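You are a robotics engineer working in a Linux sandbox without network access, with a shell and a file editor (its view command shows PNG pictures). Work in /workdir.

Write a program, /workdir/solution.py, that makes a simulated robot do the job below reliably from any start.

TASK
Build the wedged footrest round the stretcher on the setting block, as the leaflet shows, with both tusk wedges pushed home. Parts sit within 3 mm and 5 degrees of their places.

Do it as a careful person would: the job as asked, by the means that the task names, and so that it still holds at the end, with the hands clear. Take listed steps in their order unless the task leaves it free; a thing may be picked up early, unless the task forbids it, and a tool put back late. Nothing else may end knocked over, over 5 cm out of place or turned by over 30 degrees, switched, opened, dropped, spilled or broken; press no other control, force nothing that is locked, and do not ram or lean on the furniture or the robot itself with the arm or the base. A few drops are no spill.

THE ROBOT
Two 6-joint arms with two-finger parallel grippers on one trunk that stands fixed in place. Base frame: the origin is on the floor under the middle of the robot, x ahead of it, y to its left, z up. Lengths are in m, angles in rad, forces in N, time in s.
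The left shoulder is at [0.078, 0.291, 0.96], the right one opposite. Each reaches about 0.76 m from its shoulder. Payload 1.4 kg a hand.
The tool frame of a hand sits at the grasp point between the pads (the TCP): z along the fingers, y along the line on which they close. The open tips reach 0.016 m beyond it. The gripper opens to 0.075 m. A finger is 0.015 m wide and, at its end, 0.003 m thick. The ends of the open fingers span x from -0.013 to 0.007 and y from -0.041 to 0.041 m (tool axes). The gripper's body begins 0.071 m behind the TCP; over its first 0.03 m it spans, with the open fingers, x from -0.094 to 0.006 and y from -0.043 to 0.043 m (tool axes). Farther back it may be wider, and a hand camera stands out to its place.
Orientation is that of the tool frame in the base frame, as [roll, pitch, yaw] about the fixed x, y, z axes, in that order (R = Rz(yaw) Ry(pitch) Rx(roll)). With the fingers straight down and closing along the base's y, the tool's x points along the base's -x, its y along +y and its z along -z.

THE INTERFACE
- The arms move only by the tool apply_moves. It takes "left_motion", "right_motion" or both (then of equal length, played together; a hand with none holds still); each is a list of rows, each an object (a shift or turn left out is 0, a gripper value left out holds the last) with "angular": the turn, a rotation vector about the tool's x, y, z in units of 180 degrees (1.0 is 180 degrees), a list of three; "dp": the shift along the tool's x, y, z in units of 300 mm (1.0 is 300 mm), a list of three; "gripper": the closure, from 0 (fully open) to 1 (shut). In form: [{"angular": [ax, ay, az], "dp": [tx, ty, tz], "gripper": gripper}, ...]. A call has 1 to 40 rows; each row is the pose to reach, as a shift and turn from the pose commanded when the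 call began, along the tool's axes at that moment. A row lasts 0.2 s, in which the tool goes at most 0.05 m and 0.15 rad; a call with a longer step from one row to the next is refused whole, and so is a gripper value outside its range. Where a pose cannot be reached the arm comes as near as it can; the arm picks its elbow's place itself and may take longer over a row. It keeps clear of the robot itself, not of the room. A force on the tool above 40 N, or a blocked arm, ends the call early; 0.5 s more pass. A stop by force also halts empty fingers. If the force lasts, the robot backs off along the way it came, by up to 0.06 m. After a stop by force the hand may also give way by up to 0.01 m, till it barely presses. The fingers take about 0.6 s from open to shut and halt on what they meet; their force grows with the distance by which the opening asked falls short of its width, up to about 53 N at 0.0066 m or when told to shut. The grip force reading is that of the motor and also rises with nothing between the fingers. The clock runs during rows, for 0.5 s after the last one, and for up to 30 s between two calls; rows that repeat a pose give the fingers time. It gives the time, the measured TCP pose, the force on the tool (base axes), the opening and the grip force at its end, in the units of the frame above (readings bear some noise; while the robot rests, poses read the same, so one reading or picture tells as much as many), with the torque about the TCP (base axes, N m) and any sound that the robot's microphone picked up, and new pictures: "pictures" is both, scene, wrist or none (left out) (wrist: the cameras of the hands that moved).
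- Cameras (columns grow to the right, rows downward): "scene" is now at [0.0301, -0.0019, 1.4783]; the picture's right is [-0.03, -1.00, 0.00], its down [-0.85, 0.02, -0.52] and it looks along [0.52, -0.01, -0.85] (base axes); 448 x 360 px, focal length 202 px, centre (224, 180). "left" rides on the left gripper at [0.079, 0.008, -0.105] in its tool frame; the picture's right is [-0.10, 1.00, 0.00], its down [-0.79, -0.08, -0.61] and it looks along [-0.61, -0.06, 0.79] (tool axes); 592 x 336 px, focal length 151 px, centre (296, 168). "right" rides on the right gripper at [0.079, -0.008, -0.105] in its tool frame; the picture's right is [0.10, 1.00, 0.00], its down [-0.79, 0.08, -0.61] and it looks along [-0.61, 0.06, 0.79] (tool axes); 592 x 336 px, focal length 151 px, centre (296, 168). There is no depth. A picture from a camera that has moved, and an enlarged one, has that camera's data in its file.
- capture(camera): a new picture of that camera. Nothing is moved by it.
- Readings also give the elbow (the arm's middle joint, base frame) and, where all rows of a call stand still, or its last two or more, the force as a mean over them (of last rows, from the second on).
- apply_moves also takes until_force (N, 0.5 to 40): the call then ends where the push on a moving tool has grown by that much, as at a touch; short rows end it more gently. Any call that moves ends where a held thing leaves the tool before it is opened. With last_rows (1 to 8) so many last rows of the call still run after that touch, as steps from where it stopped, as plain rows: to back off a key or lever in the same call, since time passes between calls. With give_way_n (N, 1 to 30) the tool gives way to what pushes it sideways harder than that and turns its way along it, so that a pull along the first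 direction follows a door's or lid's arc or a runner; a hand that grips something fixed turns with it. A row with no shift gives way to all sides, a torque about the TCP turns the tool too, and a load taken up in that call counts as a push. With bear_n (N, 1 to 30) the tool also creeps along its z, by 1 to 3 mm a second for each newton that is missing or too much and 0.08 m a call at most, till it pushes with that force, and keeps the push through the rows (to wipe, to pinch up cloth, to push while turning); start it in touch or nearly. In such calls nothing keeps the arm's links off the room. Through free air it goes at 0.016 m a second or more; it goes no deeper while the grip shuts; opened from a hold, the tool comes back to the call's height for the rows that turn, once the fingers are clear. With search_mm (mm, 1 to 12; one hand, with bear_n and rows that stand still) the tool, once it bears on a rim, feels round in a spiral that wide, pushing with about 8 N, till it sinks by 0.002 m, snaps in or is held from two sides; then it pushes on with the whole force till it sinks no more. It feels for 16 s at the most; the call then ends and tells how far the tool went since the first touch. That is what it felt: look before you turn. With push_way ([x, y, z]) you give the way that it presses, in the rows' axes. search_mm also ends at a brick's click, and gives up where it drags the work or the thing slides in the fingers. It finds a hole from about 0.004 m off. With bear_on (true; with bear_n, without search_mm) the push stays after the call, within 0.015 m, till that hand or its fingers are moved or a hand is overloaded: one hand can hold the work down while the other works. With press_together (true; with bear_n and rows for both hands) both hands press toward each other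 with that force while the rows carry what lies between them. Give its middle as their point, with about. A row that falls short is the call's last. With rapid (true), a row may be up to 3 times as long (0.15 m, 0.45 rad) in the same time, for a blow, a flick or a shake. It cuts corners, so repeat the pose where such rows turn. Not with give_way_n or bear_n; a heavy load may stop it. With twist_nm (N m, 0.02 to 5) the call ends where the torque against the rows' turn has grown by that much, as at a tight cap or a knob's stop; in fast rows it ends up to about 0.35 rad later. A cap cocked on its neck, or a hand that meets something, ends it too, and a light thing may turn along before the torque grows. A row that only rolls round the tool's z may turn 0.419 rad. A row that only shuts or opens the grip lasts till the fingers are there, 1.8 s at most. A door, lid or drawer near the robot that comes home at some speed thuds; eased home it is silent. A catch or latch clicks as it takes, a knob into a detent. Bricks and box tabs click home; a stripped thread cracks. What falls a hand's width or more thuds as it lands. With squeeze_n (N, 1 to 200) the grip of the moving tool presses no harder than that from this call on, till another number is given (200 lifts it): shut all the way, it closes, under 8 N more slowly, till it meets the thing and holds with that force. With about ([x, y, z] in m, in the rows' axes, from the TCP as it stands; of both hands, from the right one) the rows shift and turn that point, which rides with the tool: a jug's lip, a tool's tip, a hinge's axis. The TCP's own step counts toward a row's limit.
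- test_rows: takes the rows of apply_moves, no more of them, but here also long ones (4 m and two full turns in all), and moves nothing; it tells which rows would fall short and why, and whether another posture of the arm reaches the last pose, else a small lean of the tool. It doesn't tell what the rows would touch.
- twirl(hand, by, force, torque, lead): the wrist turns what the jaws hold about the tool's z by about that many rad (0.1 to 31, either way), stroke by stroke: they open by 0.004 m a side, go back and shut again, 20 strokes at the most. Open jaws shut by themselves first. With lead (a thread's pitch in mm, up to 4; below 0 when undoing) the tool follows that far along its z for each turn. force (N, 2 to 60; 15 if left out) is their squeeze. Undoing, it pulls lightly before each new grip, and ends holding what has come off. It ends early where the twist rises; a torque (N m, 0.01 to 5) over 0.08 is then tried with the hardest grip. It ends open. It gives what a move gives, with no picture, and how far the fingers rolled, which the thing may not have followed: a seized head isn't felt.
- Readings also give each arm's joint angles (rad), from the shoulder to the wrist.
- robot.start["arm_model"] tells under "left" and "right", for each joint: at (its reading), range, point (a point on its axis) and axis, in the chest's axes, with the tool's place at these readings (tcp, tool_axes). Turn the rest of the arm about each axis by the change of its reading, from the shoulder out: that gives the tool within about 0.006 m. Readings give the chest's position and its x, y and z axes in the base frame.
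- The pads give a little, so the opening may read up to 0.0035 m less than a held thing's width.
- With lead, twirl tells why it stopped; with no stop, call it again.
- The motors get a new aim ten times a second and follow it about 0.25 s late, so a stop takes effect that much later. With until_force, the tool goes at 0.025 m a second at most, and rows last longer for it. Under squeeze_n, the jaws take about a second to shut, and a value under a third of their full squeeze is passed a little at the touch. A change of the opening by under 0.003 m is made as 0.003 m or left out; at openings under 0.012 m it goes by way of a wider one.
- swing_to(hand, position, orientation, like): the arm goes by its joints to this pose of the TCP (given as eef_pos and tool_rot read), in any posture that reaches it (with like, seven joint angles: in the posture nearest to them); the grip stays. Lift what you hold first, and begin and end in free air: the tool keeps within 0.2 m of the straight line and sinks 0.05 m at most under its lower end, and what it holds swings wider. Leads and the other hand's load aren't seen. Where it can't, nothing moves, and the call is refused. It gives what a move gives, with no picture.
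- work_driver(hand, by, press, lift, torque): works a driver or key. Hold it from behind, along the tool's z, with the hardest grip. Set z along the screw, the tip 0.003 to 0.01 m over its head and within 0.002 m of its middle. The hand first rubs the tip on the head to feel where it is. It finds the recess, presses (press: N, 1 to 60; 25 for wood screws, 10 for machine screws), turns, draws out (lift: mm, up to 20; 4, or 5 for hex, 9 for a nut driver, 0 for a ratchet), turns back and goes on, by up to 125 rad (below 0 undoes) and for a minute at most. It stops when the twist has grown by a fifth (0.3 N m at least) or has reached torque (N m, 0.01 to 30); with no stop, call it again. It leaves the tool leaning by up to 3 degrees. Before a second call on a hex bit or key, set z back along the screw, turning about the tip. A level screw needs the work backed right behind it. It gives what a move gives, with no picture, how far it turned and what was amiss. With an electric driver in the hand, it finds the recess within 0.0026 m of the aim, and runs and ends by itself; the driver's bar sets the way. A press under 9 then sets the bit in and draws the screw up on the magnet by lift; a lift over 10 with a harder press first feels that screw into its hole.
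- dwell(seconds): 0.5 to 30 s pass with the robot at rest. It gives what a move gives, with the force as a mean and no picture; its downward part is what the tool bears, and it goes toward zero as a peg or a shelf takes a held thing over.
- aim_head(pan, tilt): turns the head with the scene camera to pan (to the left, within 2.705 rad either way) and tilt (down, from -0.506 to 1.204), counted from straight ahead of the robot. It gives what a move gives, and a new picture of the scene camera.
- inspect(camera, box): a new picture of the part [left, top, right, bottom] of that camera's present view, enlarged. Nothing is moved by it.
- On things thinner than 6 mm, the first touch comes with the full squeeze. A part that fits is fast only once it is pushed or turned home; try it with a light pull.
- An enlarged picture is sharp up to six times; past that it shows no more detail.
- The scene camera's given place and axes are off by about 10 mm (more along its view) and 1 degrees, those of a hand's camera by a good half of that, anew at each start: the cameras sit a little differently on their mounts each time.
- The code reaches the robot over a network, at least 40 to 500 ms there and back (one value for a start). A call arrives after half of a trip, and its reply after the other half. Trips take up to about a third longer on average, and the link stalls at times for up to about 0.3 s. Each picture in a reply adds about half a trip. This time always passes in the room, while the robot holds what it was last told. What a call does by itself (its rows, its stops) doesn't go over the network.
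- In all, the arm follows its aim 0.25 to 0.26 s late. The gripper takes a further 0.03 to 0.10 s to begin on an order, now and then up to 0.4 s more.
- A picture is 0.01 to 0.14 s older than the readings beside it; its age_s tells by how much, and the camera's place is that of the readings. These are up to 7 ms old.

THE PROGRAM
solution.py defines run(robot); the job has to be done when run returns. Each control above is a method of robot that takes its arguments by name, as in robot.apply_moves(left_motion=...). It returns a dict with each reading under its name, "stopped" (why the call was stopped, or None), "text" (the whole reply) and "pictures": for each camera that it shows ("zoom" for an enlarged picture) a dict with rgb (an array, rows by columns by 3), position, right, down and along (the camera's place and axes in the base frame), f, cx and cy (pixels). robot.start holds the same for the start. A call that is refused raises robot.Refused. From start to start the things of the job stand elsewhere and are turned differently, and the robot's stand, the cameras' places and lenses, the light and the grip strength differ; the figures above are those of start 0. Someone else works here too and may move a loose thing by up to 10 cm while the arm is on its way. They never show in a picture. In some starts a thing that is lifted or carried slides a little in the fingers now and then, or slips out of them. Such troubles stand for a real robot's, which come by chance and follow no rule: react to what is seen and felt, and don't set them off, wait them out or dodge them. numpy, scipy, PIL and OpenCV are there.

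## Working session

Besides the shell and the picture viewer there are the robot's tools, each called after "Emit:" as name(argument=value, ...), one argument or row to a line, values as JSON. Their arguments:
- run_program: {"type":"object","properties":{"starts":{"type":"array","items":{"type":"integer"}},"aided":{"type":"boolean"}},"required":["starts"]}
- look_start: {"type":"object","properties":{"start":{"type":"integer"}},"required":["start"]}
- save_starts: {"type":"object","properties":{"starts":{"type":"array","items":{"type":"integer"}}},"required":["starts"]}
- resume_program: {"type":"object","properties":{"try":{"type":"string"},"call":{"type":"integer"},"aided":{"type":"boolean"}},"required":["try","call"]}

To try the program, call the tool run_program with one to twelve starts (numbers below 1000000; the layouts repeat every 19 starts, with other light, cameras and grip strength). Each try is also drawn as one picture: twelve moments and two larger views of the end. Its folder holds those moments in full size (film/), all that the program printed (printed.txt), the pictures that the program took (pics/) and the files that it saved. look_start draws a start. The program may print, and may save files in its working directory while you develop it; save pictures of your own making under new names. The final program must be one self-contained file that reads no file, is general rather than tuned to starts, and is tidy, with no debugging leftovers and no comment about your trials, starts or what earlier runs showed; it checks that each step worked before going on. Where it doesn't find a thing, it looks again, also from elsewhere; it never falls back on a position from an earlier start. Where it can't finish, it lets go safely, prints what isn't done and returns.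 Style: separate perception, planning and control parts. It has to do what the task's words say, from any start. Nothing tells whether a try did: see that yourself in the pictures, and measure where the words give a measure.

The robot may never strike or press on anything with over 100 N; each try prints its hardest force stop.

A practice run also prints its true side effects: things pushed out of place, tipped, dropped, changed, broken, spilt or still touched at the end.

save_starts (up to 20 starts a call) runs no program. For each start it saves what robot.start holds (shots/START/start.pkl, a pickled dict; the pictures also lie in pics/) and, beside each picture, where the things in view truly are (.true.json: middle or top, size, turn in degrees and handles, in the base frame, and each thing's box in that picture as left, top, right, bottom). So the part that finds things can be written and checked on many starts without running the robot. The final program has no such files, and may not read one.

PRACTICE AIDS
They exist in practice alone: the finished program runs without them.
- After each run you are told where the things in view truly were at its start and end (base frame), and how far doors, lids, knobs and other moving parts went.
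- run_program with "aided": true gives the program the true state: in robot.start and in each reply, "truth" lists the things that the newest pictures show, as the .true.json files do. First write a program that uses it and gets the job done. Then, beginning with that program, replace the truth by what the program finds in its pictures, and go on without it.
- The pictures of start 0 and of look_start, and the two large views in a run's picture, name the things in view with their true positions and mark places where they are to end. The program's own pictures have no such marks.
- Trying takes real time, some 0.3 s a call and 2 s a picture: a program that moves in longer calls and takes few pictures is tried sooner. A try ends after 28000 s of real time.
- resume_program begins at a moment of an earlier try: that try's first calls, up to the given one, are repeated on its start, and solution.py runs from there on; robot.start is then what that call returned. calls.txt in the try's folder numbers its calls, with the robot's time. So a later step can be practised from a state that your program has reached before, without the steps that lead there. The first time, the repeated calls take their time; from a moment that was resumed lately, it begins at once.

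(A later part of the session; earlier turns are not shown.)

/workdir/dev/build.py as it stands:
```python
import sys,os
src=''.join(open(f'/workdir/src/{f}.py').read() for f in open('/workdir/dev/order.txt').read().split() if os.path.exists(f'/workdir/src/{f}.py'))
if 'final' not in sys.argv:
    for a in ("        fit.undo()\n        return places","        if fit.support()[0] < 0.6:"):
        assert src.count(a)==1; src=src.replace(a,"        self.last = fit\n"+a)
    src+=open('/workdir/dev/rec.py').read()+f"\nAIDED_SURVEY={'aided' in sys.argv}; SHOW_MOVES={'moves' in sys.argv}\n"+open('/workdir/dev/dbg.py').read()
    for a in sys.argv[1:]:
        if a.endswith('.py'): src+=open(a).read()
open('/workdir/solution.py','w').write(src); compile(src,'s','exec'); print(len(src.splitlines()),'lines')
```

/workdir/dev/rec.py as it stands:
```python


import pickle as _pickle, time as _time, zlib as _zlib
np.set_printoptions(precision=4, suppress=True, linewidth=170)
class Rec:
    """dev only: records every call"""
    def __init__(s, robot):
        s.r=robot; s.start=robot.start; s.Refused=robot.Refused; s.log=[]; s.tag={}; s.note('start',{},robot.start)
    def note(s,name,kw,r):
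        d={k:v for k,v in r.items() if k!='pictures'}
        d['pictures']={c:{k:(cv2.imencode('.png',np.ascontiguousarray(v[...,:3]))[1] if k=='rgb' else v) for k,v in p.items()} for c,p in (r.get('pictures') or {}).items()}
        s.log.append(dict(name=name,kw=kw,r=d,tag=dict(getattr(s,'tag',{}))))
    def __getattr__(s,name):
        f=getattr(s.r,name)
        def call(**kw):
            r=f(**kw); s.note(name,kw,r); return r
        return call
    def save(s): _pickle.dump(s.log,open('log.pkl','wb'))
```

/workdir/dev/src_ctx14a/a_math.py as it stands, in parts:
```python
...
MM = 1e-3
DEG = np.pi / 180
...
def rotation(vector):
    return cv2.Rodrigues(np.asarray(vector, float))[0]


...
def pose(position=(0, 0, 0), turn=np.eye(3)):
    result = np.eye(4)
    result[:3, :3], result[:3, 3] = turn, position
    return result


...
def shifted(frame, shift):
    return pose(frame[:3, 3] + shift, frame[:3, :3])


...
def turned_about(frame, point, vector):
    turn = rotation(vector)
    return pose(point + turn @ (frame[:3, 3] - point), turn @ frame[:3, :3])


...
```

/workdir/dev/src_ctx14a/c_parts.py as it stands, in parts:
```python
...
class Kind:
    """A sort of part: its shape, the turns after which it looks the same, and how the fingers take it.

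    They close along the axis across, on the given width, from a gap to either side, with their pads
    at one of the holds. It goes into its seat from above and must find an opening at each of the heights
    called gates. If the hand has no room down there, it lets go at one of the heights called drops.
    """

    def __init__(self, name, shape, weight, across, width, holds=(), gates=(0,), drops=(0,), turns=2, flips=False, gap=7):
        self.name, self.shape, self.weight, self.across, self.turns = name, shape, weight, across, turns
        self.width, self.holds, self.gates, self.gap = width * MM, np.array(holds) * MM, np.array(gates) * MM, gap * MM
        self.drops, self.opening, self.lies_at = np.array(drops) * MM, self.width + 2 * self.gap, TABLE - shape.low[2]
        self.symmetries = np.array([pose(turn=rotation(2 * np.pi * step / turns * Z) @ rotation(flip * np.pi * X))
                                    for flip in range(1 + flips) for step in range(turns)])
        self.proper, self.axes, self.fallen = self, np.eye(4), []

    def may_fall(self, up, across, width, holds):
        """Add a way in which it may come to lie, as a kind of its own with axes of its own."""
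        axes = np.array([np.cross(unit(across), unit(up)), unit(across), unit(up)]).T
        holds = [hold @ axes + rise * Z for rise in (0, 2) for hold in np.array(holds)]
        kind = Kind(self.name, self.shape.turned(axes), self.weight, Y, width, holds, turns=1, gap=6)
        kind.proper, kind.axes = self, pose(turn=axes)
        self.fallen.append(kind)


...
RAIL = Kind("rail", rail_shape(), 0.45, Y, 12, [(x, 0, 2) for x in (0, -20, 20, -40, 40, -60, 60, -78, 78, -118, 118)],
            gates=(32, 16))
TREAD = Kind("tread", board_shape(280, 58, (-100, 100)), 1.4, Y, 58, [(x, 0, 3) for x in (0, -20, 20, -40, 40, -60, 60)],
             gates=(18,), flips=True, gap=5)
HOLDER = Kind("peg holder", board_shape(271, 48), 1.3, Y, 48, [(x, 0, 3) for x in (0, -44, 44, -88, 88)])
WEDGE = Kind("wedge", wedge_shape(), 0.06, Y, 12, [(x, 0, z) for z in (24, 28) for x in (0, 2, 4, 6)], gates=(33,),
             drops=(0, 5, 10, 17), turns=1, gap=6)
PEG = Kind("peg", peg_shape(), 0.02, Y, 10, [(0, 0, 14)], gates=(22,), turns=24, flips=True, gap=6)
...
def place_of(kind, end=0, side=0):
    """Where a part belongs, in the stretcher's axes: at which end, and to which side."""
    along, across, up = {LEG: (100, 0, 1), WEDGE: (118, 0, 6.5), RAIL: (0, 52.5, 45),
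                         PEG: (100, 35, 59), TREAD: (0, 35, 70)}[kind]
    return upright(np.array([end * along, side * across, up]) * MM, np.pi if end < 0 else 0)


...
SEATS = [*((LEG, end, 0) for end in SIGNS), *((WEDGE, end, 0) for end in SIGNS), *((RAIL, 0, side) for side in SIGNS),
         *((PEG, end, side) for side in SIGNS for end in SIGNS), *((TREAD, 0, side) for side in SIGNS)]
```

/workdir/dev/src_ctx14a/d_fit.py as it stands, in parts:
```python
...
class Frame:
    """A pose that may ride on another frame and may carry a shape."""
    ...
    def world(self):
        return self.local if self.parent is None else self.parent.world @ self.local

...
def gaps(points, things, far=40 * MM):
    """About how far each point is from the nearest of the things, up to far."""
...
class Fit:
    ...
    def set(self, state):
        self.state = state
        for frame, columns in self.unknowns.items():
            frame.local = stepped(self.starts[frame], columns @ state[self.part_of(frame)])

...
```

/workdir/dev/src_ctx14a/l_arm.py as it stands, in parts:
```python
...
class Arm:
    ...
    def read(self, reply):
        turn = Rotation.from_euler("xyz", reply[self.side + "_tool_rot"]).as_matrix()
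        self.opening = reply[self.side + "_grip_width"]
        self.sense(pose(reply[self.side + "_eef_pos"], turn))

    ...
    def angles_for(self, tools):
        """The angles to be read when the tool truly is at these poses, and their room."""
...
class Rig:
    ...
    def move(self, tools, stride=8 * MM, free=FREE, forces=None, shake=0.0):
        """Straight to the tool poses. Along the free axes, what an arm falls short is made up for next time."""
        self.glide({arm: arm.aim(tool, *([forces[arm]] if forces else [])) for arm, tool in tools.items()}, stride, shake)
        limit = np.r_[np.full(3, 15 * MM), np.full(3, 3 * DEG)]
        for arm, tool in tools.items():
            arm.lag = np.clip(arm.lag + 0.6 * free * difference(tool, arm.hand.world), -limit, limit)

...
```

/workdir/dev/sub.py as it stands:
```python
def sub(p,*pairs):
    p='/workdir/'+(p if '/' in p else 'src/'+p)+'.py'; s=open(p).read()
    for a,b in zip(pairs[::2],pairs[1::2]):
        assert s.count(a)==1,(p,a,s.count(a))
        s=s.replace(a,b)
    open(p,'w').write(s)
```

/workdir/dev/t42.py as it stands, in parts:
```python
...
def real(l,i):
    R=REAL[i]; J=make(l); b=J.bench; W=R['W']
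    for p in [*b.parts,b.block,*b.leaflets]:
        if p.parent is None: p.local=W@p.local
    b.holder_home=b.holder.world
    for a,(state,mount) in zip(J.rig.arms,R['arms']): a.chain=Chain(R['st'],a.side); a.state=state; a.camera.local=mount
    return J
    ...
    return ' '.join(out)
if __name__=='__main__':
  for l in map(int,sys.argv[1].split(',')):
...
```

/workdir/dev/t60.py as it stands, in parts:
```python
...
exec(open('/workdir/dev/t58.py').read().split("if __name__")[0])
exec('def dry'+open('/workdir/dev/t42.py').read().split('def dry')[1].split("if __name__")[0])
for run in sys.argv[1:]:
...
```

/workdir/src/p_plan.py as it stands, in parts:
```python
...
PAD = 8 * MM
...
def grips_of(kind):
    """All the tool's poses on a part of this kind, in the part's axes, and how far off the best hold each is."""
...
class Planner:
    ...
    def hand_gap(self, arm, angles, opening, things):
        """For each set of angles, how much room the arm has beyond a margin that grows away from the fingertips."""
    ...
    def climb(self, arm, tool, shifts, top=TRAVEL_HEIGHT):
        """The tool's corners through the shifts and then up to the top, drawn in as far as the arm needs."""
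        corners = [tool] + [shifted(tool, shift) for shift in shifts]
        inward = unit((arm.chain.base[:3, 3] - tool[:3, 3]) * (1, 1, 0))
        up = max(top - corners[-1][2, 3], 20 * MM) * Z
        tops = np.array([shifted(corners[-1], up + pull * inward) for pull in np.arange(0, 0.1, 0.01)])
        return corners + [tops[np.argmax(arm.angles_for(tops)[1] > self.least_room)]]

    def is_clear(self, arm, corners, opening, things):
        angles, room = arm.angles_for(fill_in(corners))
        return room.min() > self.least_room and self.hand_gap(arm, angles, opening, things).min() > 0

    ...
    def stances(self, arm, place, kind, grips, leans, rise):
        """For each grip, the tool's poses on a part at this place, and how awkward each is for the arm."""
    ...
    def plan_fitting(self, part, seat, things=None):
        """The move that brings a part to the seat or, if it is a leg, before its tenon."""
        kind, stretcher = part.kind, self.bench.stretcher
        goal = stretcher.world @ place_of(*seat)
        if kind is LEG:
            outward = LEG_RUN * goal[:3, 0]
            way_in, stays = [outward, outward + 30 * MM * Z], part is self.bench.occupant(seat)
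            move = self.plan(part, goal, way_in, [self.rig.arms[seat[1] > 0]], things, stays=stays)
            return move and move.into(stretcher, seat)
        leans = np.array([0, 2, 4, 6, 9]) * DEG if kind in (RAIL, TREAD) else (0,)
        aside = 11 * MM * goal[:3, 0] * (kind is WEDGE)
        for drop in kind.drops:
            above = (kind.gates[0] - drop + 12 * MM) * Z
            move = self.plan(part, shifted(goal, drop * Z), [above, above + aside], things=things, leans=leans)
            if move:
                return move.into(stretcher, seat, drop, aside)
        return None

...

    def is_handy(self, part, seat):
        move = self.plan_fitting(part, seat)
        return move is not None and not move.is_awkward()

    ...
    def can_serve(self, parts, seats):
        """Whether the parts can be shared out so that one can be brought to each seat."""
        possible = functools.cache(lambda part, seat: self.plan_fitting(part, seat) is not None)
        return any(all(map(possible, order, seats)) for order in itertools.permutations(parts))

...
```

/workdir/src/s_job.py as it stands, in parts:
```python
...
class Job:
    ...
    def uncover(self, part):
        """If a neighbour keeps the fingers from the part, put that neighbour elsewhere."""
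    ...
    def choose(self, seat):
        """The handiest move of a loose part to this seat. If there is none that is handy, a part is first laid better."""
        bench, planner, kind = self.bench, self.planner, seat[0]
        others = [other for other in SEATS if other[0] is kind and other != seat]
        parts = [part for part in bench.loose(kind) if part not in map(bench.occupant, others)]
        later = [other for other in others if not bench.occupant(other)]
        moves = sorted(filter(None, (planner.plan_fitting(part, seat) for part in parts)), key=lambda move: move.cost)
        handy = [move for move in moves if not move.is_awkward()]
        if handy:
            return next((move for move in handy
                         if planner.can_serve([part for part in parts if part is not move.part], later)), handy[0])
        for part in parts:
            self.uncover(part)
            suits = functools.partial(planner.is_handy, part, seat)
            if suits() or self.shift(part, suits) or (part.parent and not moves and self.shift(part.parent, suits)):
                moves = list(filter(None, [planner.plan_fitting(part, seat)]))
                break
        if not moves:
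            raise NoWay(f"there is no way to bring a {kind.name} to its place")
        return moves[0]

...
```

```bash
cd /workdir && cat src/r_skill.py
```

```text
# ======================================================================================
# Control: taking, carrying and seating parts
# ======================================================================================

TRAVEL_HEIGHT = 0.905
LEG_RUN = 60 * MM
BACK_OFF = 70 * MM


class Skills:
    PECKS = np.array([[(0, 0), (0, 0)], [(0, 0.9), (0, -0.9)], [(0.9, 0), (-0.9, 0)],
                      [(1.2, 1.5), (-1.2, -1.5)], [(0, 0), (0, 0)]]) * MM
    FREE_LAG = np.r_[np.array([4, 5, 7]) * MM, np.full(3, 1 * DEG)]

    def __init__(self, rig, bench, eyes, planner):
        self.rig, self.bench, self.eyes, self.planner = rig, bench, eyes, planner

    def go(self, arm, tool, opening=None):
        route = self.planner.route(arm, tool, max(arm.opening, opening or 0))
        self.rig.travel({arm: route}, opening)

    def go_over(self, arm, tool, height, opening=None, top=TRAVEL_HEIGHT):
        """To the upper end of the way that leads down to the tool pose. The other hand makes room if it can."""
        other = self.rig.other(arm)
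        if other.held is None:
            self.park(other)
        self.go(arm, self.planner.climb(arm, tool, [height * Z], top)[-1], opening)

    @staticmethod
    def resting_pose(arm):
        reading = pose((0.15, arm.sign * 0.55, 1.0), hand_turn(arm.sign * 60 * DEG, 0))
        return arm.frames(arm.chain.solve(reading)[0])[6]

    def is_parked(self, arm):
        return np.linalg.norm(difference(self.resting_pose(arm), arm.hand.world)[:3]) < 0.05

    def park(self, arm):
        if not self.is_parked(arm):
            self.go(arm, self.resting_pose(arm))

    def orient(self, arm):
        """Learn roughly how the arm's readings are off, by looking straight down on the parts."""
        for across, yaw, tilt in ((0.28, -70, -15), (0.2, 0, 0)):
            self.go(arm, pose((0.33, arm.sign * across, 0.95), hand_turn(arm.sign * yaw * DEG, tilt * DEG)))
            self.eyes.look(arm, corners_of(*self.bench.parts))
        self.park(arm)

    def visit(self, arm, tool, task):
        """Do a task with the arm's camera at this lookout."""
        self.go(arm, tool, FULL_OPENING)
        self.eyes.look(arm, corners_of(*(part for part in self.bench.parts if part.world[2, 3] > 0)))
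        result = task(arm)
        self.park(arm)
        return result

    def seek(self, part):
        """Find a part that may have been moved or may have fallen.

        The likeliest spot on the maps is looked at closely from two sides. If the part isn't there, a hand's camera
        adds a map of what the scene camera doesn't see.
        """
        bench, eyes, table = self.bench, self.eyes, self.bench.table
        known = [thing for thing in bench.things() if not any(thing.rides_on(other) for other in bench.parts if other.doubted)]
        things, maps = known + bench.with_riders(part), [table]
        part.attach(None)
        hints = [(part.kind.proper, home.world) for home in bench.homes(part)]
        if part not in bench.missing():
            hints += [(part.kind, shifted(part.local, free_fall(apply(part.local, part.shape.skin), known)))]
        part.become(part.kind.proper)
        part.local = NOWHERE
        hidden = self.planner.lookouts(table.points(TABLE)[table.covered(bench.parts, TABLE)][::23], 4)
        for lookout in itertools.chain([None], hidden):
            if lookout:
                maps.append(self.visit(*lookout, eyes.map_table))
            if part.kind not in IN_HOLDER:
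                find_parts(maps, [part], things)
            guesses = [(part.kind, part.local), *hints, *guesses_for(maps, part.kind, known)]
            if contest(maps[-1].tiles, part, guesses, things)[0] > 0:
                spot, middle, part.local = corners_of(part), part.local[:3, 3], NOWHERE
                near = [guess for guess in guesses if np.linalg.norm(guess[1][:3, 3] - middle) < 50 * MM]

                def close_view(arm):
                    return eyes.kept(eyes.view_of(arm, spot, 15))

                views = [close_view(None), self.visit(*next(self.planner.lookouts(spot, 1)), close_view)]
                merit, share = contest(views, part, near, things)
                if merit > 40 and share > Eyes.SURE:
                    bench.enter(part)
                    return
            part.become(part.kind.proper)
            part.local = NOWHERE
        raise Trouble(f"a {part.name} is not to be seen")

    def see(self, arm, focus, close=(), **options):
        lost = self.eyes.look(arm, focus, close, **options)
        if lost is None:
            raise Trouble(f"the {arm.side} camera does not show what it should")
        for part in lost:
            part.doubted = True
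        if lost:
            raise Trouble(f"the {lost[0].name} is not where it was")

    def follow(self, arm, corners):
        """Along the corners: slowly while near things, faster on the last stretch."""
        arm.lag = np.zeros(6)
        for corner in corners[:-1]:
            self.rig.move({arm: corner}, 6 * MM)
        self.rig.move({arm: corners[-1]}, 20 * MM)

    def settle(self, arm, tool, tolerance, shake=1.0):
        """To the tool pose through free air, and again till the hand is on the upright line through it."""
        for attempt in range(5):
            self.rig.move({arm: tool}, 5 * MM, shake=shake)
            arm.lag = np.clip(arm.lag, -self.FREE_LAG, self.FREE_LAG)
            error = arm.hand.world[:3, 3] - tool[:3, 3]
            if arm.miss(tool) < tolerance and abs(error[2]) < 2.5 * MM:
                break
            if np.linalg.norm(error) > (12 if attempt else 25) * MM:
                raise Trouble(f"something is in the way of the {arm.side} hand")

    def grasp(self, move):
        """Find the part from above, go down to it and shut the fingers on it."""
        arm, part, kind = move.arm, move.part, move.part.kind
        base, planned = part.parent or part, part.world

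        def tool(height=0):
            return shifted(part.world @ move.take, (height - 1.5 * MM * (kind is not kind.proper)) * Z)

        def look(doubt, close=()):
            self.see(arm, corners_of(base, part), close, doubts={base: doubt, part: doubt})
            if np.abs(corners_of(part) - apply(planned, kind.shape.box_corners())).max() > 12 * MM:
                raise Trouble(f"the {kind.name} has been moved")

        self.go_over(arm, tool(), 30 * MM, kind.opening)
        look(3)
        above = corners_of(part)[:, 2].max() - apply(tool(), 16 * MM * Z)[2]
        self.rig.move({arm: tool(above + 12 * MM)}, 15 * MM)
        look(1, [corners_of(part)] * (base is not part))
        self.settle(arm, tool(above + 6 * MM), 2 * MM, shake=0)
        for tolerance in np.array([1.5, 2.5, 3, 3]) * MM:
            self.rig.move({arm: tool()}, 5 * MM, shake=0.8)
            if max(arm.miss(tool()), abs(arm.hand.world[2, 3] - tool()[2, 3])) < tolerance:
                break
        if arm.hand.world[2, 3] > tool(4 * MM)[2, 3]:
            raise Trouble(f"the fingers do not get down to the {kind.name}")
        self.shut(arm, part, part.kind)

    def shut(self, arm, part, kind):
        """Shut the fingers on the part, which rides in the hand from then on, flat between the pads."""
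        self.rig.set_opening([arm], 0)
        if not -4.5 * MM < arm.opening - kind.width < 2 * MM:
            raise Trouble(f"the fingers missed the {kind.name}")
        part.become(kind)
        arm.origin = Frame(part.local, parent=part.parent) if isinstance(part.parent, Part) else Frame(part.world)
        part.attach(arm.hand)
        across = part.local[:3, :3] @ kind.across
        if kind is PEG:
            across = unit(Y - part.local[:3, 2] * part.local[1, 2])
        local = turned_about(part.local, np.zeros(3), np.cross(across, Y) * np.sign(across[1]))
        part.local, part.tumbled = shifted(local, -apply(local, kind.holds[0])[1] * Y), kind is not kind.proper
        arm.held = part

    def pick(self, move):
        arm, part = move.arm, move.part
        self.grasp(move)
        hanging = arm.hand.world[2, 3] - corners_of(part)[:, 2].min()
        top = max(TRAVEL_HEIGHT, TABLE + 0.095 + hanging)
        self.follow(arm, self.planner.climb(arm, arm.hand.world, move.way_out, top)[1:])
        self.see(arm, corners_of(part))

    def stand_up(self, move, meeting, grip):
        """Lift a fallen part and pass it to the other hand, which takes it the usual way and puts it down upright."""
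        giver, taker, part = move.arm, self.rig.other(move.arm), move.part

        def tool(back):
            return part.world @ inverse(part.kind.axes) @ grip @ pose(-back * Z)

        self.pick(move)
        self.go(giver, meeting @ inverse(move.take) @ inverse(part.local))
        self.see(giver, corners_of(part))
        self.go(taker, tool(BACK_OFF), part.kind.proper.opening)
        for back in (BACK_OFF, 35 * MM):
            self.settle(taker, tool(back), 2 * MM, shake=0)
            self.see(taker, corners_of(part), doubts={part: 2}, slack=2, scene=True)
        self.settle(taker, tool(25 * MM), 1.5 * MM)
        self.settle(taker, tool(0), 1.5 * MM)
        self.shut(taker, part, part.kind.proper)
        giver.held = None
        self.rig.set_opening([giver], giver.opening + 10 * MM)
        self.rig.move({giver: giver.hand.world @ pose(-BACK_OFF * Z)}, 8 * MM)
        self.park(giver)
        self.see(taker, corners_of(part), doubts={part: 2})
        self.deliver(self.planner.plan_return(taker))

    def release(self, arms, parent=None):
        """Stop pushing, then open the fingers a little."""
        opening = max(arm.opening for arm in arms) + 8 * MM
        for arm in arms:
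            arm.held.attach(parent)
            arm.held, arm.lag = None, np.zeros(6)
        self.rig.move({arm: arm.hand.world for arm in arms}, 5 * MM, HELD)
        self.rig.set_opening(arms, opening)

    def withdraw(self, arm):
        self.follow(arm, self.planner.climb(arm, arm.hand.world, [30 * MM * Z])[1:])

    def stand(self, arm, place, anchor=None):
        """Bring the held part down on the table at the place, which may be given in an anchor's axes."""
        part = arm.held
        near = [part, anchor] if anchor else [part]

        def tool(height=0):
            return shifted((anchor.world @ place if anchor else place) @ inverse(part.local), height * Z)

        self.go_over(arm, tool(), 30 * MM, top=tool(0.09)[2, 3])
        self.see(arm, corners_of(*near))
        self.rig.move({arm: tool(16 * MM)}, 10 * MM)
        self.see(arm, corners_of(*near), scene=bool(anchor))
        self.settle(arm, tool(5 * MM), 1.2 * MM)
        for _ in range(4):
            self.rig.move({arm: tool(-2 * MM)}, 3 * MM, shake=0.8)
            if arm.hand.world[2, 3] < tool(1 * MM)[2, 3]:
                break

    def leave_on_table(self, arm):
        part = arm.held
        self.release([arm])
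        part.local = upright((*part.local[:2, 3], part.kind.lies_at), yaw_of(part.local))
        self.withdraw(arm)

    def deliver(self, move):
        if move.base:
            self.insert(move)
        else:
            self.stand(move.arm, move.goal)
            self.leave_on_table(move.arm)
            self.see(move.arm, corners_of(move.part), doubts={move.part: 3})

    def retire(self, arm):
        """Whatever went before: leave the arm parked, with nothing in its hand."""
        part = arm.held
        if part:
            self.rig.set_opening([arm], 0)
        if part and arm.opening < part.kind.width - 4.5 * MM:
            part.attach(None)
            arm.held, part.doubted = None, True
        elif part and self.bench.is_engaged(part):
            self.release([arm], self.bench.stretcher)
        elif part and corners_of(part)[:, 2].min() < TABLE + 7 * MM:
            self.leave_on_table(arm)
        elif not part and arm.opening > 3 * MM and not self.is_parked(arm):
            self.rig.set_opening([arm], min(arm.opening + 6 * MM, FULL_OPENING))
        if arm.held or arm.hand.world[2, 3] < TRAVEL_HEIGHT - 10 * MM:
            self.withdraw(arm)
        if arm.held:
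            self.deliver(self.planner.plan_return(arm))
        self.park(arm)

    def give_up(self, arm):
        """Leave the hand empty and clear. If all else fails, set what it holds on whatever is right below."""
        try:
            self.retire(arm)
        except Trouble:
            with contextlib.suppress(Trouble):
                if arm.held:
                    sinking = (arm.held, arm.camera, *arm.grip_parts())
                    points = np.vstack([apply(thing.world, thing.shape.skin) for thing in sinking])
                    below = [thing for thing in self.bench.things() if not thing.rides_on(arm.hand)]
                    self.rig.move({arm: shifted(arm.hand.world, free_fall(points, below))}, 4 * MM)
            with contextlib.suppress(Trouble):
                if arm.held:
                    arm.held.doubted = True
                    self.release([arm])
                self.withdraw(arm)
                self.park(arm)

    def leg_tool(self, arm, seat, out):
        """The tool pose with the held leg so far out from its seat."""
        return self.bench.stretcher.world @ shifted(seat, np.sign(seat[0, 3]) * out * X) @ inverse(arm.held.local)

    def leg_error(self, arm, seat):
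        """How far the held leg is from its seat: outward, across and upward."""
        error = apply(inverse(self.bench.stretcher.world), arm.held.world[:3, 3]) - seat[:3, 3]
        return error * (np.sign(seat[0, 3]), 1, 1)

    def slide(self, tools, squeeze=0, free=LEVEL):
        """Move legs that stand on the table, bearing on it lightly and toward the stretcher's middle."""
        middle = self.bench.stretcher.world[:3, 3]
        forces = {arm: -0.7 * Z + squeeze * unit((middle - arm.held.world[:3, 3]) * (1, 1, 0)) for arm in tools}
        for arm, tool in tools.items():
            if arm.hand.world[2, 3] > tool[2, 3] + 1 * MM:
                arm.lag[2] = max(arm.lag[2] - 1.5 * MM, -8 * MM)
        self.rig.move(tools, 3 * MM, free, forces, shake=1)

    def thread_leg(self, arm, seat):
        """Stand the held leg before the tenon and slide it over the tenon's end."""
        stretcher, leg = self.bench.stretcher, arm.held
        if leg is self.bench.occupant((LEG, np.sign(seat[0, 3]), 0)):
            if self.leg_error(arm, seat)[0] < 47 * MM:
                return
        else:
            self.stand(arm, shifted(seat, np.sign(seat[0, 3]) * LEG_RUN * X), stretcher)
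        for _ in range(5):
            self.slide({arm: self.leg_tool(arm, seat, 56 * MM)})
            self.see(arm, corners_of(leg, stretcher), slack=1.5, scene=True)
            for _ in range(5):
                _, across, up = self.leg_error(arm, seat)
                if abs(across) < 0.7 * MM and up < 1 * MM:
                    break
                self.slide({arm: self.leg_tool(arm, seat, 55 * MM)})
            if self.leg_error(arm, seat)[2] > 2.5 * MM:
                raise Trouble("something is under a leg")
            for out in (50, 45, 40):
                self.slide({arm: self.leg_tool(arm, seat, out * MM)})
            self.see(arm, corners_of(leg, stretcher), doubts={stretcher: 4}, slack=1.5, scene=True)
            if self.leg_error(arm, seat)[0] < 47 * MM:
                return
            arm.lag[:2] = 0
        raise Trouble("a leg does not go on its tenon")

    def close_legs(self, seats):
        """Both hands slide their legs up to the shoulders and leave the stretcher in the middle of its block."""
        stretcher, block = self.bench.stretcher, self.bench.block.world
        legs, ends = [arm.held for arm in seats], np.sign([seat[0, 3] for seat in seats.values()])
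        axis, astray = block[:3, 0], np.zeros(2)

        def tools(out):
            drift = apply(inverse(block), stretcher.world[:3, 3])[0]
            return {arm: shifted(self.leg_tool(arm, seat, out), -(drift + offset) * axis)
                    for (arm, seat), offset in zip(seats.items(), astray)}

        def measure():
            places = self.eyes.along_block(legs)
            astray[:] = places - [apply(inverse(block), leg.world[:3, 3])[0] for leg in legs]
            return places * ends - abs(place_of(LEG, 1)[0, 3])

        for out in np.array([28, 16, 7]) * MM:
            if any(self.leg_error(arm, seat)[0] > out for arm, seat in seats.items()):
                self.slide(tools(out))
        for arm in seats:
            self.see(arm, corners_of(arm.held, stretcher), doubts={stretcher: 4}, slack=1.5, scene=True)
        measure()
        self.slide(tools(3 * MM))
        for attempt in range(6):
            for _ in range(2):
                self.slide(tools(0), 2 + 0.5 * attempt)
                common = np.mean([arm.lag[:3] @ axis for arm in seats])
                for arm in seats:
                    arm.lag[:3] += (common - arm.lag[:3] @ axis) * axis
            outs = measure()
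            if outs.sum() < 1.5 * MM and np.ptp(outs) < 1.8 * MM:
                break
        for arm in seats:
            self.see(arm, corners_of(arm.held, stretcher), doubts={stretcher: 4}, slack=2, scene=True)
        self.release(list(seats), stretcher)
        for arm in seats:
            self.withdraw(arm)
            self.see(arm, corners_of(*legs), doubts={leg: 3 for leg in legs}, scene=True)

    def peck(self, arm, tool, gate, offset, look):
        """Lower the held part on the opening at the gate's height. Tells whether it went in."""
        for _ in range(3):
            self.settle(arm, tool(gate + 4 * MM, offset), 0.9 * MM)
            look()
            if arm.miss(tool(gate + 4 * MM, offset)) < 2.5 * MM:
                break
        if arm.miss(tool(gate + 4 * MM, offset)) > 0.9 * MM:
            self.settle(arm, tool(gate + 4 * MM, offset), 0.9 * MM)
        for depth, shake in ((8, 1), (12, 1.6)):
            self.rig.move({arm: tool(gate - depth * MM, offset)}, 2.5 * MM, 0.5 * LEVEL, shake=shake)
            if arm.hand.world[2, 3] < tool(gate - 4.5 * MM)[2, 3]:
                return True
        return False

    def sink(self, arm, tool, gates, look):
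        """Lower the held part through its gates. If it keeps landing on a rim, draw it straight out and begin anew.

        A rail first straddles the legs beside their notches, which sets it right lengthwise.
        """
        besides = np.array([(0, 0 if gate == gates[-1] else -9 * MM) for gate in gates])
        for offsets in self.PECKS:
            if all(any(self.peck(arm, tool, gate, beside + offset, look) for offset in offsets)
                   for gate, beside in zip(gates, besides)):
                return
            arm.lag = np.zeros(6)
            self.rig.move({arm: shifted(arm.hand.world, (tool(gates[0] + 8 * MM) - arm.hand.world)[2, 3] * Z)}, 4 * MM, shake=0.6)
        raise Trouble(f"the {arm.held.name} does not go into its seat")

    def drive(self, arm, seat, tool, look):
        """Bear down on the part in the seat, harder and harder, till it is home."""
        for force in (2.5, 3.7, 5, 6.5, 8.5, 11) if seat[0] is WEDGE else (3, 7, 12):
            self.rig.move({arm: tool(0)}, 6 * MM, 0.5 * LEVEL, {arm: -force * Z}, shake=0.6)
            look(slack=1.5)
            if self.bench.height_in(seat) < 0.7 * MM:
                break

    def recentre(self, arm):
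        """If the footrest has crept along its block, draw it back by the held part; again, if it has sprung back."""
        stretcher, axis = self.bench.stretcher, self.bench.block.world[:3, 0]
        for bearable, short in np.array([(1.1, 0.7), (1.3, 0.2)]) * MM:
            astray = self.eyes.along_block([stretcher])[0]
            if abs(astray) < bearable:
                break
            way, tool = -np.sign(astray), shifted(arm.hand.world, -astray * axis)
            for force in np.arange(1, 7, 0.3):
                self.rig.move({arm: tool}, 5 * MM, HELD, {arm: way * force * axis}, shake=0.8)
                if way * self.eyes.along_block([stretcher])[0] > -short:
                    break
            self.rig.move({arm: tool}, 5 * MM, HELD, shake=0.8)

    def insert(self, move):
        """Lower the held part into its seat, let go of it and see that it is down."""
        arm, part, kind, base, place = move.arm, move.part, move.part.kind, move.base, move.place
        pivot = place[:3, 3] + (move.gates[0] + kind.shape.low[2]) * Z
        lean = move.lean @ base.world[:3, :3]

        def tool(height, offset=(0, 0)):
            raised = turned_about(shifted(place, np.r_[offset, height]), pivot, lean)
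            entry = self.bench.entry(move.seat, height) if move.seat else np.zeros(6)
            return base.world @ stepped(raised, entry) @ inverse(part.local)

        def look(**options):
            site = apply(base.world @ place, kind.shape.box_corners())
            close = [np.vstack([site, corners_of(part)])] * (kind in (WEDGE, PEG))
            self.see(arm, corners_of(part, *self.bench.with_riders(base)), close, **{"scene": True, **options})

        self.go_over(arm, shifted(tool(move.drop), move.aside), move.gates[0] - move.drop + 14 * MM)
        look(scene=False)
        self.rig.move({arm: shifted(tool(move.gates[0] + 12 * MM), move.aside)}, 6 * MM)
        self.sink(arm, tool, move.gates, look)
        self.rig.move({arm: tool(move.drop or -4 * MM)}, 4 * MM, 0.5 * LEVEL, shake=1)
        if kind is WEDGE and move.seat and not move.drop:
            self.drive(arm, move.seat, tool, look)
        if kind in (RAIL, TREAD) and move.seat[2] < 0:
            self.recentre(arm)
        self.release([arm], base)
        part.local = place
        self.withdraw(arm)
        look(doubts={part: 3, base: 2})

    def press(self, seat, arm, stance):
        """Push down with the shut fingertips on the part in the seat. The stance is the tool's pose on it."""
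        part = self.bench.occupant(seat)

        def tool(height):
            return shifted(part.world @ stance, height * Z)

        def look(**options):
            self.see(arm, corners_of(part, *self.bench.fitted(LEG)), [corners_of(part)], doubts={part: 2}, **options)

        self.go_over(arm, tool(0), 30 * MM, 0)
        look()
        self.settle(arm, tool(22 * MM), 2 * MM, shake=0)
        look(scene=True)
        if self.bench.height_in(seat) > 1 * MM:
            self.settle(arm, tool(5 * MM), 1.2 * MM)
            self.rig.move({arm: tool(-5 * MM)}, 3 * MM, 0.5 * LEVEL, shake=1)
            self.drive(arm, seat, tool, look)
            self.rig.move({arm: tool(0)}, 8 * MM, HELD)
        self.withdraw(arm)
        look(scene=True)
```

```bash
cd /workdir && cat > dev/t61.py <<'EOF'
"""least lean that the far seats need, per layout and real arm errors"""
exec(open('/workdir/dev/t42.py').read().split("if __name__=='__main__'")[0])
def need(J,seat,caution,leans):
    b,P=J.bench,J.planner; kind=seat[0]; goal=b.stretcher.world@place_of(*seat); grips,off=grips_of(kind); P.caution=caution
    things=[b.stretcher,b.block,*b.leaflets,*[Frame(place_of(*s),s[0].shape,b.stretcher) for s in SEATS[:SEATS.index(seat)]]]
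    for lean in leans:
        for arm in J.rig.arms:
            tools,costs=P.stances(arm,goal,kind,grips,(lean*DEG,),kind.gates[0]+12*MM); f=np.isfinite(costs)
            if f.any() and (P.hand_gap(arm,arm.angles_for(tools[f])[0],kind.width+6*MM,things)>0).any(): return abs(lean)
    return 99
for l in range(19):
    J=real(l,0); w=J.bench.stretcher.world
    if w[0,3]<0.525: print(l,np.round(w[:2,3]*1e3)); continue
    R={k:[] for k in ('w1','w2','rail','rail.3','tread')}
    for i in range(30):
        J=real(l,i)
        R['w1'].append(need(J,SEATS[2],1,(0,2.5,5,8,12))); R['w2'].append(need(J,SEATS[3],1,(0,-2.5,-5,-8,-12)))
        R['rail'].append(need(J,SEATS[4],1,(0,2,4,6,9,12,15,18,24))); R['rail.3'].append(need(J,SEATS[4],.3,(0,2,4,6,9,12,15,18,24))); R['tread'].append(need(J,SEATS[10],1,(0,2,4,6,9,12,15)))
    print(l,np.round(w[:2,3]*1e3),{k:{x:v.count(x) for x in sorted(set(v)) if x} for k,v in R.items()},flush=True)
EOF
timeout 570 python3 dev/t61.py
```

```text
0 [560.  -4.] {'w1': {}, 'w2': {}, 'rail': {2: 1}, 'rail.3': {}, 'tread': {}}
1 [460.  46.]
2 [410.  96.]
3 [ 559. -154.] {'w1': {2.5: 10}, 'w2': {}, 'rail': {2: 5, 4: 2, 6: 5, 9: 6, 12: 1}, 'rail.3': {2: 4, 4: 1, 6: 2, 9: 4}, 'tread': {2: 1}}
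4 [510.  96.]
5 [460.  46.]
6 [410. -54.]
7 [510.  -4.]
8 [510.  -4.]
9 [ 459. -104.]
10 [460.  -4.]
11 [510.  46.]
12 [560.  -4.] {'w1': {}, 'w2': {}, 'rail': {2: 1}, 'rail.3': {}, 'tread': {}}
13 [510.  46.]
14 [560. -54.] {'w1': {}, 'w2': {}, 'rail': {2: 3}, 'rail.3': {2: 1}, 'tread': {}}
15 [460. -54.]
16 [ 459. -104.]
17 [560.  96.] {'w1': {}, 'w2': {}, 'rail': {2: 4, 4: 2}, 'rail.3': {}, 'tread': {}}
18 [410.  -4.]
```

```bash
cd /workdir && cat > /tmp/e2.py <<'EOF'
exec(open('dev/sub.py').read())
sub('c_parts','''    called gates. If the hand has no room down there, it lets go at one of the heights called drops.
    """

    def __init__(self, name, shape, weight, across, width, holds=(), gates=(0,), drops=(0,), turns=2, flips=False, gap=7):
''','''    called gates. If the hand has no room down there, it lets go at one of the heights called drops.
    If the arm hardly reaches so far, the part arrives turned about its x axis by one of the leans.
    """

    def __init__(self, name, shape, weight, across, width, holds=(), gates=(0,), drops=(0,), leans=(0,), turns=2, flips=False,
                 gap=7):
''',
'''        self.symmetries = np.array([pose(turn=rotation(2''','''        self.leans = np.array(leans) * DEG
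        self.symmetries = np.array([pose(turn=rotation(2''',
'''            gates=(32, 16))''','''            gates=(32, 16), leans=(0, 2, 4, 6, 9))''',
'''             gates=(18,), flips=True, gap=5)''','''             gates=(18,), leans=(0, 2, 4, 6, 9), flips=True, gap=5)''',
'''             drops=(0, 5, 10, 17), turns=1, gap=6)''','''             drops=(0, 5, 10, 17), leans=(0, 2.5, 5), turns=1, gap=6)''')
sub('p_plan','''        leans = np.array([0, 2, 4, 6, 9]) * DEG if kind in (RAIL, TREAD) else (0,)
        aside = 11 * MM * goal[:3, 0] * (kind is WEDGE)
''','''        aside, leans = 11 * MM * goal[:3, 0] * (kind is WEDGE), kind.leans * (seat[1] or 1)
''')
sub('r_skill','''            raised = turned_about(shifted(place, np.r_[offset, height]), pivot, lean)
''','''            share = np.clip(height / move.gates[0], 0, 1) if kind is WEDGE else 1
            raised = turned_about(shifted(place, np.r_[offset, height]), pivot, share * lean)
''')
EOF
python3 /tmp/e2.py && python3 dev/build.py && (timeout 570 python3 dev/t42.py 3 0 15 > /tmp/a.txt 2>&1 &  timeout 570 python3 dev/t42.py 3 15 30 > /tmp/b.txt 2>&1; wait); cat /tmp/a.txt /tmp/b.txt | grep -E "^layout"
```

```text
2773 lines
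```

```bash
cd /workdir && cat /tmp/a.txt /tmp/b.txt | head; (nohup python3 -u dev/t42.py 3 0 15 > /tmp/a.txt 2>&1 &  nohup python3 -u dev/t42.py 3 15 30 > /tmp/b.txt 2>&1 &) ; sleep 560;  cat /tmp/a.txt /tmp/b.txt | grep -E "^layout"
```

```text
layout 3 real 0 lL50 lR20 wR-0 wL50 rR-20/L6 rR30 pR30 pR40 pR10 pR20 tR40/L2 tL50 31s
layout 3 real 1 lL50 lR20 wR-0/L2 wL50 FAIL there is no way to bring a rail to its place 146s
layout 3 real 2 lL50 lR20 wR-0/L2 wL50 FAIL there is no way to bring a rail to its place 161s
layout 3 real 3 lL50 lR20 wR-0/L2 wL50 rR50/L9 rR20 pR30 pR40 pR20 pR30 tR50/L6 tL40/L6 61s
layout 3 real 4 lL50 lR20 wR-0 wL60 rR40/L9 rR30 pR30 pR40 pR20 pR30 tR40/L6 tL50 51s
layout 3 real 5 lL50 lR20 wR-0 wL50 rR-20/L6 rR30 pR30 pR40 pR10 pR20 tR40/L2 tL50 31s
layout 3 real 6 lL50 lR20 wR-0 wL50 rR-20/L9 rR40 pR30 pR40 pR20 pR30 tR40/L6 tL50 56s
layout 3 real 15 lL50 lR20 wR-0/L2 wL50 FAIL there is no way to bring a rail to its place 126s
layout 3 real 16 lL50 lR20 wR-0 wL50 rR-20/L6 rR30 pR30 pR40 pR10 pR20 tR40/L4 tL50 38s
layout 3 real 17 lL50 lR20 wR-0 wL50 rR-20/L6 rR30 pR30 pR40 pR10 pR20 tR40/L2 tL40/L4 29s
layout 3 real 18 lL50 lR20 wR-0 wL50 rR-20/L9 rR30 pR30 pR40 pR10 pR30 tR50/L4 tL50 58s
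layout 3 real 19 lL50 lR20 wR-0 wL50 rR50/L6 rR10 pR30 pR40 pR10 pR30 tR40/L4 tL50 35s
layout 3 real 20 lL50 lR20 wR-0 wL50 rR-20/L6 rR20 pR30 pR40 pR10 pR20 tR40/L2 tL40/L2 31s
layout 3 real 21 lL50 lR20 wR-0/L2 wL50 <<c0.65>> rR50/L9 rR30 pR30 pR40 pR20 pR30 tR-30/L6 tL50 94s
layout 3 real 22 lL50 lR40 wR-0/L2 wL50 rR50/L9 rR20 pR30 pR40 pR20 pR30 tR-30/L6 tL50 82s
layout 3 real 23 lL50 lR20 wR-0 wL50 rR30/L9 rR30 pR30 pR40 pR20 pR30 tR40/L6 tL50 55s
```

```bash
cd /workdir && pkill -f t42.py; cat /tmp/a.txt /tmp/b.txt | grep -E "^layout" | grep -E "FAIL|<<" | cut -c1-100; cat /tmp/a.txt /tmp/b.txt | grep -cE "^layout"; cat > /tmp/e3.py <<'EOF'
exec(open('dev/sub.py').read())
sub('c_parts','leans=(0, 2.5, 5)','leans=(0, 2, 4)')
sub('s_job','''        for part in parts:
            self.uncover(part)
            suits = functools.partial(planner.is_handy, part, seat)
''','''        for test, part in itertools.product([planner.is_handy] if moves else [planner.is_handy, planner.can_fit], parts):
            self.uncover(part)
            suits = functools.partial(test, part, seat)
''')
sub('p_plan','''    def is_handy(self, part, seat):
''','''    def can_fit(self, part, seat):
        return self.plan_fitting(part, seat) is not None

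    def is_handy(self, part, seat):
''','''        possible = functools.cache(lambda part, seat: self.plan_fitting(part, seat) is not None)
''','''        possible = functools.cache(self.can_fit)
''')
EOF
python3 /tmp/e3.py && python3 dev/build.py && (timeout 570 python3 -u dev/t42.py 3 1 3 > /tmp/a.txt 2>&1 &  timeout 570 python3 -u dev/t42.py 3 15 16 > /tmp/b.txt 2>&1; wait); cat /tmp/a.txt /tmp/b.txt | grep -vE ">>"
```

```text
layout 3 real 1 lL50 lR20 wR-0/L2 wL50 FAIL there is no way to bring a rail to its place 146s
layout 3 real 2 lL50 lR20 wR-0/L2 wL50 FAIL there is no way to bring a rail to its place 161s
layout 3 real 15 lL50 lR20 wR-0/L2 wL50 FAIL there is no way to bring a rail to its place 126s
layout 3 real 21 lL50 lR20 wR-0/L2 wL50 <<c0.65>> rR50/L9 rR30 pR30 pR40 pR20 pR30 tR-30/L6 tL50 94s
18
2776 lines
   SHIFT rail right lean 18 [ 0.  0. 30.] [ -50. -300.  -75.]
   SHIFT wedge right lean 0 [ 0.  0. 40.] [  27.1 -215.7  180. ]
layout 3 real 1 lL50 lR20 wR-0/L2 wL50 FAIL there is no way to bring a rail to its place 271s
   SHIFT rail right lean 18 [ 0.  0. 30.] [   0. -300.  -75.]
   SHIFT wedge right lean 0 [ 0.  0. 40.] [  31.  -215.2  180. ]
layout 3 real 2 lL50 lR20 wR-0/L2 wL50 FAIL there is no way to bring a rail to its place 285s
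   SHIFT rail right lean 18 [ 0.  0. 30.] [ -50. -300.  -75.]
   SHIFT wedge right lean 0 [ 0.  0. 40.] [  27.8 -215.6  180. ]
layout 3 real 15 lL50 lR20 wR-0/L2 wL50 FAIL there is no way to bring a rail to its place 233s
```

```bash
cd /workdir && cat > dev/t62.py <<'EOF'
exec(open('/workdir/dev/t42.py').read().split("if __name__=='__main__'")[0])
for i in (1,2,15):
    J=real(3,i); b,P=J.bench,J.planner; seat=SEATS[4]; kind=RAIL; goal=b.stretcher.world@place_of(*seat); grips,off=grips_of(kind)
    things=[b.stretcher,b.block,*b.leaflets,*[Frame(place_of(*s),s[0].shape,b.stretcher) for s in SEATS[:4]]]
    arm=J.rig.arms[1]
    for caution in (1,.3):
      P.caution=caution
      for lean in (6,9,12,15):
        tools,costs=P.stances(arm,goal,kind,grips,(lean*DEG,),44*MM); out=[]
        for g,s in np.argwhere(np.isfinite(costs)):
            t=tools[g,s]; hg=P.hand_gap(arm,arm.angles_for(t[None])[0],18*MM,things)[0]
            c1=P.is_clear(arm,P.climb(arm,t,[44*MM*Z,44*MM*Z]),12*MM,things); c2=P.is_clear(arm,P.climb(arm,t,[20*MM*Z]),18*MM,things)
            sight=gaps((grips[g]@arm.camera.local)[None,:3,3],[Frame(np.eye(4),kind.shape)])[0]
            out.append((int(round((t@pose(PAD*Z))[1,3]*1e3-goal[1,3]*1e3)),int(round(np.arctan2(-t[2,0],-t[2,2])/DEG)),'R' if t[1,0]<0 else 'L','' if hg>0 else 'gap','' if c1 else 'c1','' if c2 else 'c2','' if sight>18*MM else 'blind'))
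        print(i,caution,lean,len(out),' '.join('/'.join(str(x) for x in o if x!='') for o in out[:14]))
EOF
python3 dev/t62.py
```

```text
1 1 6 5 40/70/R/gap/c1/c2 60/70/R/gap/c1/c2 78/-70/L/gap/c1/c2 78/70/R/gap/c1/c2 118/70/R/gap/c1/c2
1 1 9 18 20/60/R/blind 20/70/R 40/60/R/gap/c1/c2/blind 40/70/R/gap/c1/c2 60/-70/L/gap/c1/c2 60/-60/L/gap/c1/c2 60/-50/L/gap/c1/c2 60/60/R/gap/c1/c2/blind 60/70/R/gap/c1/c2 78/-70/L/gap/c1/c2 78/-60/L/gap/c1/c2 78/-50/L/gap/c1/c2 78/60/R/gap/c1/c2/blind 78/70/R/gap/c1/c2
1 1 12 72 0/-50/L/gap/c1/c2 0/-40/L/gap/c1/c2 0/-30/L/gap/c1/c2 0/-20/L 0/40/R 0/50/R 0/60/R 0/70/R/gap/c1/c2 20/-50/L/gap/c1/c2 20/-40/L/gap/c1/c2 20/-30/L/gap/c1/c2 20/-20/L -20/30/R -20/40/R
1 1 15 126 0/-60/L/gap/c1/c2 0/-50/L/gap/c1/c2 0/-40/L/gap/c1/c2 0/-30/L/gap/c1/c2 0/-20/L/gap/c1/c2 0/-10/L 0/0/L 0/20/R 0/30/R 0/40/R 0/50/R 0/60/R 0/70/R/gap/c1/c2 20/-60/L/gap/c1/c2
1 0.3 6 7 40/70/R/gap/c1/c2 60/70/R/gap/c1/c2 78/-70/L/gap/c1/c2 78/70/R/gap/c1/c2 118/-70/L/gap/c1/c2 118/-60/L/gap/c1/c2 118/70/R/gap/c1/c2
1 0.3 9 24 0/60/R 20/50/R/blind 20/60/R/blind 20/70/R 40/-50/L/gap/c1/c2 40/50/R/gap/c1/c2/blind 40/60/R/gap/c1/c2/blind 40/70/R/gap/c1/c2 60/-70/L/gap/c1/c2 60/-60/L/gap/c1/c2 60/-50/L/gap/c2 60/50/R/gap/c1/c2/blind 60/60/R/gap/c1/c2/blind 60/70/R/gap/c1/c2
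1 0.3 12 86 0/-50/L/gap/c1/c2 0/-40/L/gap/c1/c2 0/-30/L/gap/c1/c2 0/-20/L 0/30/R 0/40/R 0/50/R 0/60/R 0/70/R 20/-60/L/gap/c1/c2 20/-50/L/gap/c1/c2 20/-40/L/gap/c1/c2 20/-30/L/gap/c1/c2 20/-20/L
1 0.3 15 132 0/-60/L/gap/c1/c2 0/-50/L/gap/c1/c2 0/-40/L/gap/c1/c2 0/-30/L/gap/c1/c2 0/-20/L 0/-10/L 0/0/L 0/20/R 0/30/R 0/40/R 0/50/R 0/60/R 0/70/R 20/-60/L/gap/c1/c2
2 1 6 8 40/70/R/gap/c1/c2 60/-70/L/gap/c1/c2 60/70/R/gap/c1/c2 78/-70/L/gap/c1/c2 78/-60/L/gap/c1/c2 78/70/R/gap/c1/c2 118/-60/L/gap/c1/c2 118/70/R/gap/c1/c2
2 1 9 29 0/60/R/blind 20/-50/L/gap/c1/c2 20/-40/L/gap/c1/c2 20/50/R/blind 20/60/R/blind 20/70/R/gap/c1/c2 40/-60/L/gap/c1/c2 40/-50/L/gap/c1/c2 40/-40/L/gap/c1/c2 40/50/R/gap/c1/c2/blind 40/60/R/gap/c1/c2/blind 40/70/R/gap/c1/c2 60/-70/L/gap/c1/c2 60/-60/L/gap/c1/c2
2 1 12 91 0/-50/L/gap/c1/c2 0/-40/L/gap/c1/c2 0/-30/L/gap/c1/c2 0/-20/L 0/-10/L 0/30/R 0/40/R 0/50/R/blind 0/60/R/blind 0/70/R/gap/c1/c2 20/-60/L/gap/c1/c2 20/-50/L/gap/c1/c2 20/-40/L/gap/c1/c2 20/-30/L/gap/c1/c2
2 1 15 133 0/-60/L/gap/c1/c2 0/-50/L/gap/c1/c2 0/-40/L/gap/c1/c2 0/-30/L/gap/c1/c2 0/-20/L/gap/c1/c2 0/-10/L 0/0/L 0/20/R 0/30/R 0/40/R 0/50/R/blind 0/60/R/blind 0/70/R/gap/c1/c2 20/-70/L/gap/c1/c2
2 0.3 6 11 40/70/R/gap/c1/c2 60/-70/L/gap/c1/c2 60/-60/L/gap/c1/c2 60/70/R/gap/c1/c2 78/-70/L/gap/c1/c2 78/-60/L/gap/c1/c2 78/60/R/gap/c1/c2/blind 78/70/R/gap/c1/c2 118/-70/L/gap/c1/c2 118/-60/L/gap/c1/c2 118/70/R/gap/c1/c2
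2 0.3 9 34 0/-40/L/gap/c1/c2 0/50/R/blind 0/60/R/blind 20/-50/L/gap/c1/c2 20/-40/L/gap/c1/c2 20/50/R/blind 20/60/R/blind 20/70/R 40/-70/L/gap/c1/c2 40/-60/L/gap/c1/c2 40/-50/L/gap/c1/c2 40/-40/L/gap/c1/c2 40/50/R/gap/c1/c2/blind 40/60/R/gap/c1/c2/blind
2 0.3 12 100 0/-60/L/gap/c1/c2 0/-50/L/gap/c1/c2 0/-40/L/gap/c1/c2 0/-30/L/gap/c1/c2 0/-20/L 0/-10/L 0/30/R 0/40/R 0/50/R/blind 0/60/R/blind 0/70/R 20/-60/L/gap/c1/c2 20/-50/L/gap/c1/c2 20/-40/L/gap/c1/c2
2 0.3 15 143 0/-60/L/gap/c1/c2 0/-50/L/gap/c1/c2 0/-40/L/gap/c1/c2 0/-30/L/gap/c1/c2 0/-20/L 0/-10/L 0/0/L 0/20/R 0/30/R 0/40/R 0/50/R/blind 0/60/R/blind 0/70/R 20/-70/L/gap/c1/c2
15 1 6 5 40/70/R/gap/c1/c2/blind 60/70/R/gap/c1/c2/blind 78/-70/L/gap/c1/c2 78/70/R/blind 118/70/R/gap/c1/c2/blind
15 1 9 21 0/60/R/blind 20/60/R/gap/c1/c2/blind 20/70/R/gap/c1/c2/blind 40/50/R/gap/c1/c2/blind 40/60/R/gap/c1/c2/blind 40/70/R/gap/c1/c2/blind 60/-70/L/gap/c1/c2 60/-60/L/gap/c1/c2 60/-50/L/gap/c1/c2 60/60/R/gap/c1/c2/blind 60/70/R/gap/c1/c2/blind 78/-70/L/gap/c1/c2 78/-60/L/gap/c1/c2 78/-50/L/gap/c1/c2
15 1 12 77 0/-50/L/gap/c1/c2 0/-40/L/gap/c1/c2 0/-30/L/gap/c1/c2 0/-20/L 0/30/R 0/40/R 0/50/R/blind 0/60/R/blind 0/70/R/gap/c1/c2/blind 20/-50/L/gap/c1/c2 20/-40/L/gap/c1/c2 20/-30/L/gap/c1/c2 20/-20/L -20/30/R
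15 1 15 128 0/-60/L/gap/c1/c2 0/-50/L/gap/c1/c2 0/-40/L/gap/c1/c2 0/-30/L/gap/c1/c2 0/-20/L/gap/c1/c2 0/-10/L 0/0/L 0/20/R 0/30/R 0/40/R 0/50/R/blind 0/60/R/blind 0/70/R/gap/c1/c2/blind 20/-60/L/gap/c1/c2
15 0.3 6 7 40/70/R/gap/c1/c2/blind 60/70/R/gap/c1/c2/blind 78/-70/L/gap/c1/c2 78/70/R/blind 118/-70/L/gap/c1/c2 118/-60/L/gap/c1/c2 118/70/R/gap/c1/c2/blind
15 0.3 9 26 0/50/R/blind 0/60/R/blind 20/50/R/blind 20/60/R/blind 20/70/R/gap/c1/c2/blind 40/-50/L/gap/c1/c2 40/50/R/gap/c1/c2/blind 40/60/R/gap/c1/c2/blind 40/70/R/gap/c1/c2/blind 60/-70/L/gap/c1/c2 60/-60/L/gap/c1/c2 60/-50/L/gap/c2 60/50/R/gap/c1/c2/blind 60/60/R/gap/c1/c2/blind
15 0.3 12 90 0/-50/L/gap/c1/c2 0/-40/L/gap/c1/c2 0/-30/L/gap/c1/c2 0/-20/L 0/30/R 0/40/R 0/50/R/blind 0/60/R/blind 0/70/R/blind 20/-60/L/gap/c1/c2 20/-50/L/gap/c1/c2 20/-40/L/gap/c1/c2 20/-30/L/gap/c1/c2 20/-20/L
15 0.3 15 136 0/-60/L/gap/c1/c2 0/-50/L/gap/c1/c2 0/-40/L/gap/c1/c2 0/-30/L/gap/c1/c2 0/-20/L 0/-10/L 0/0/L 0/20/R 0/30/R 0/40/R 0/50/R/blind 0/60/R/blind 0/70/R/blind 20/-60/L/gap/c1/c2
```

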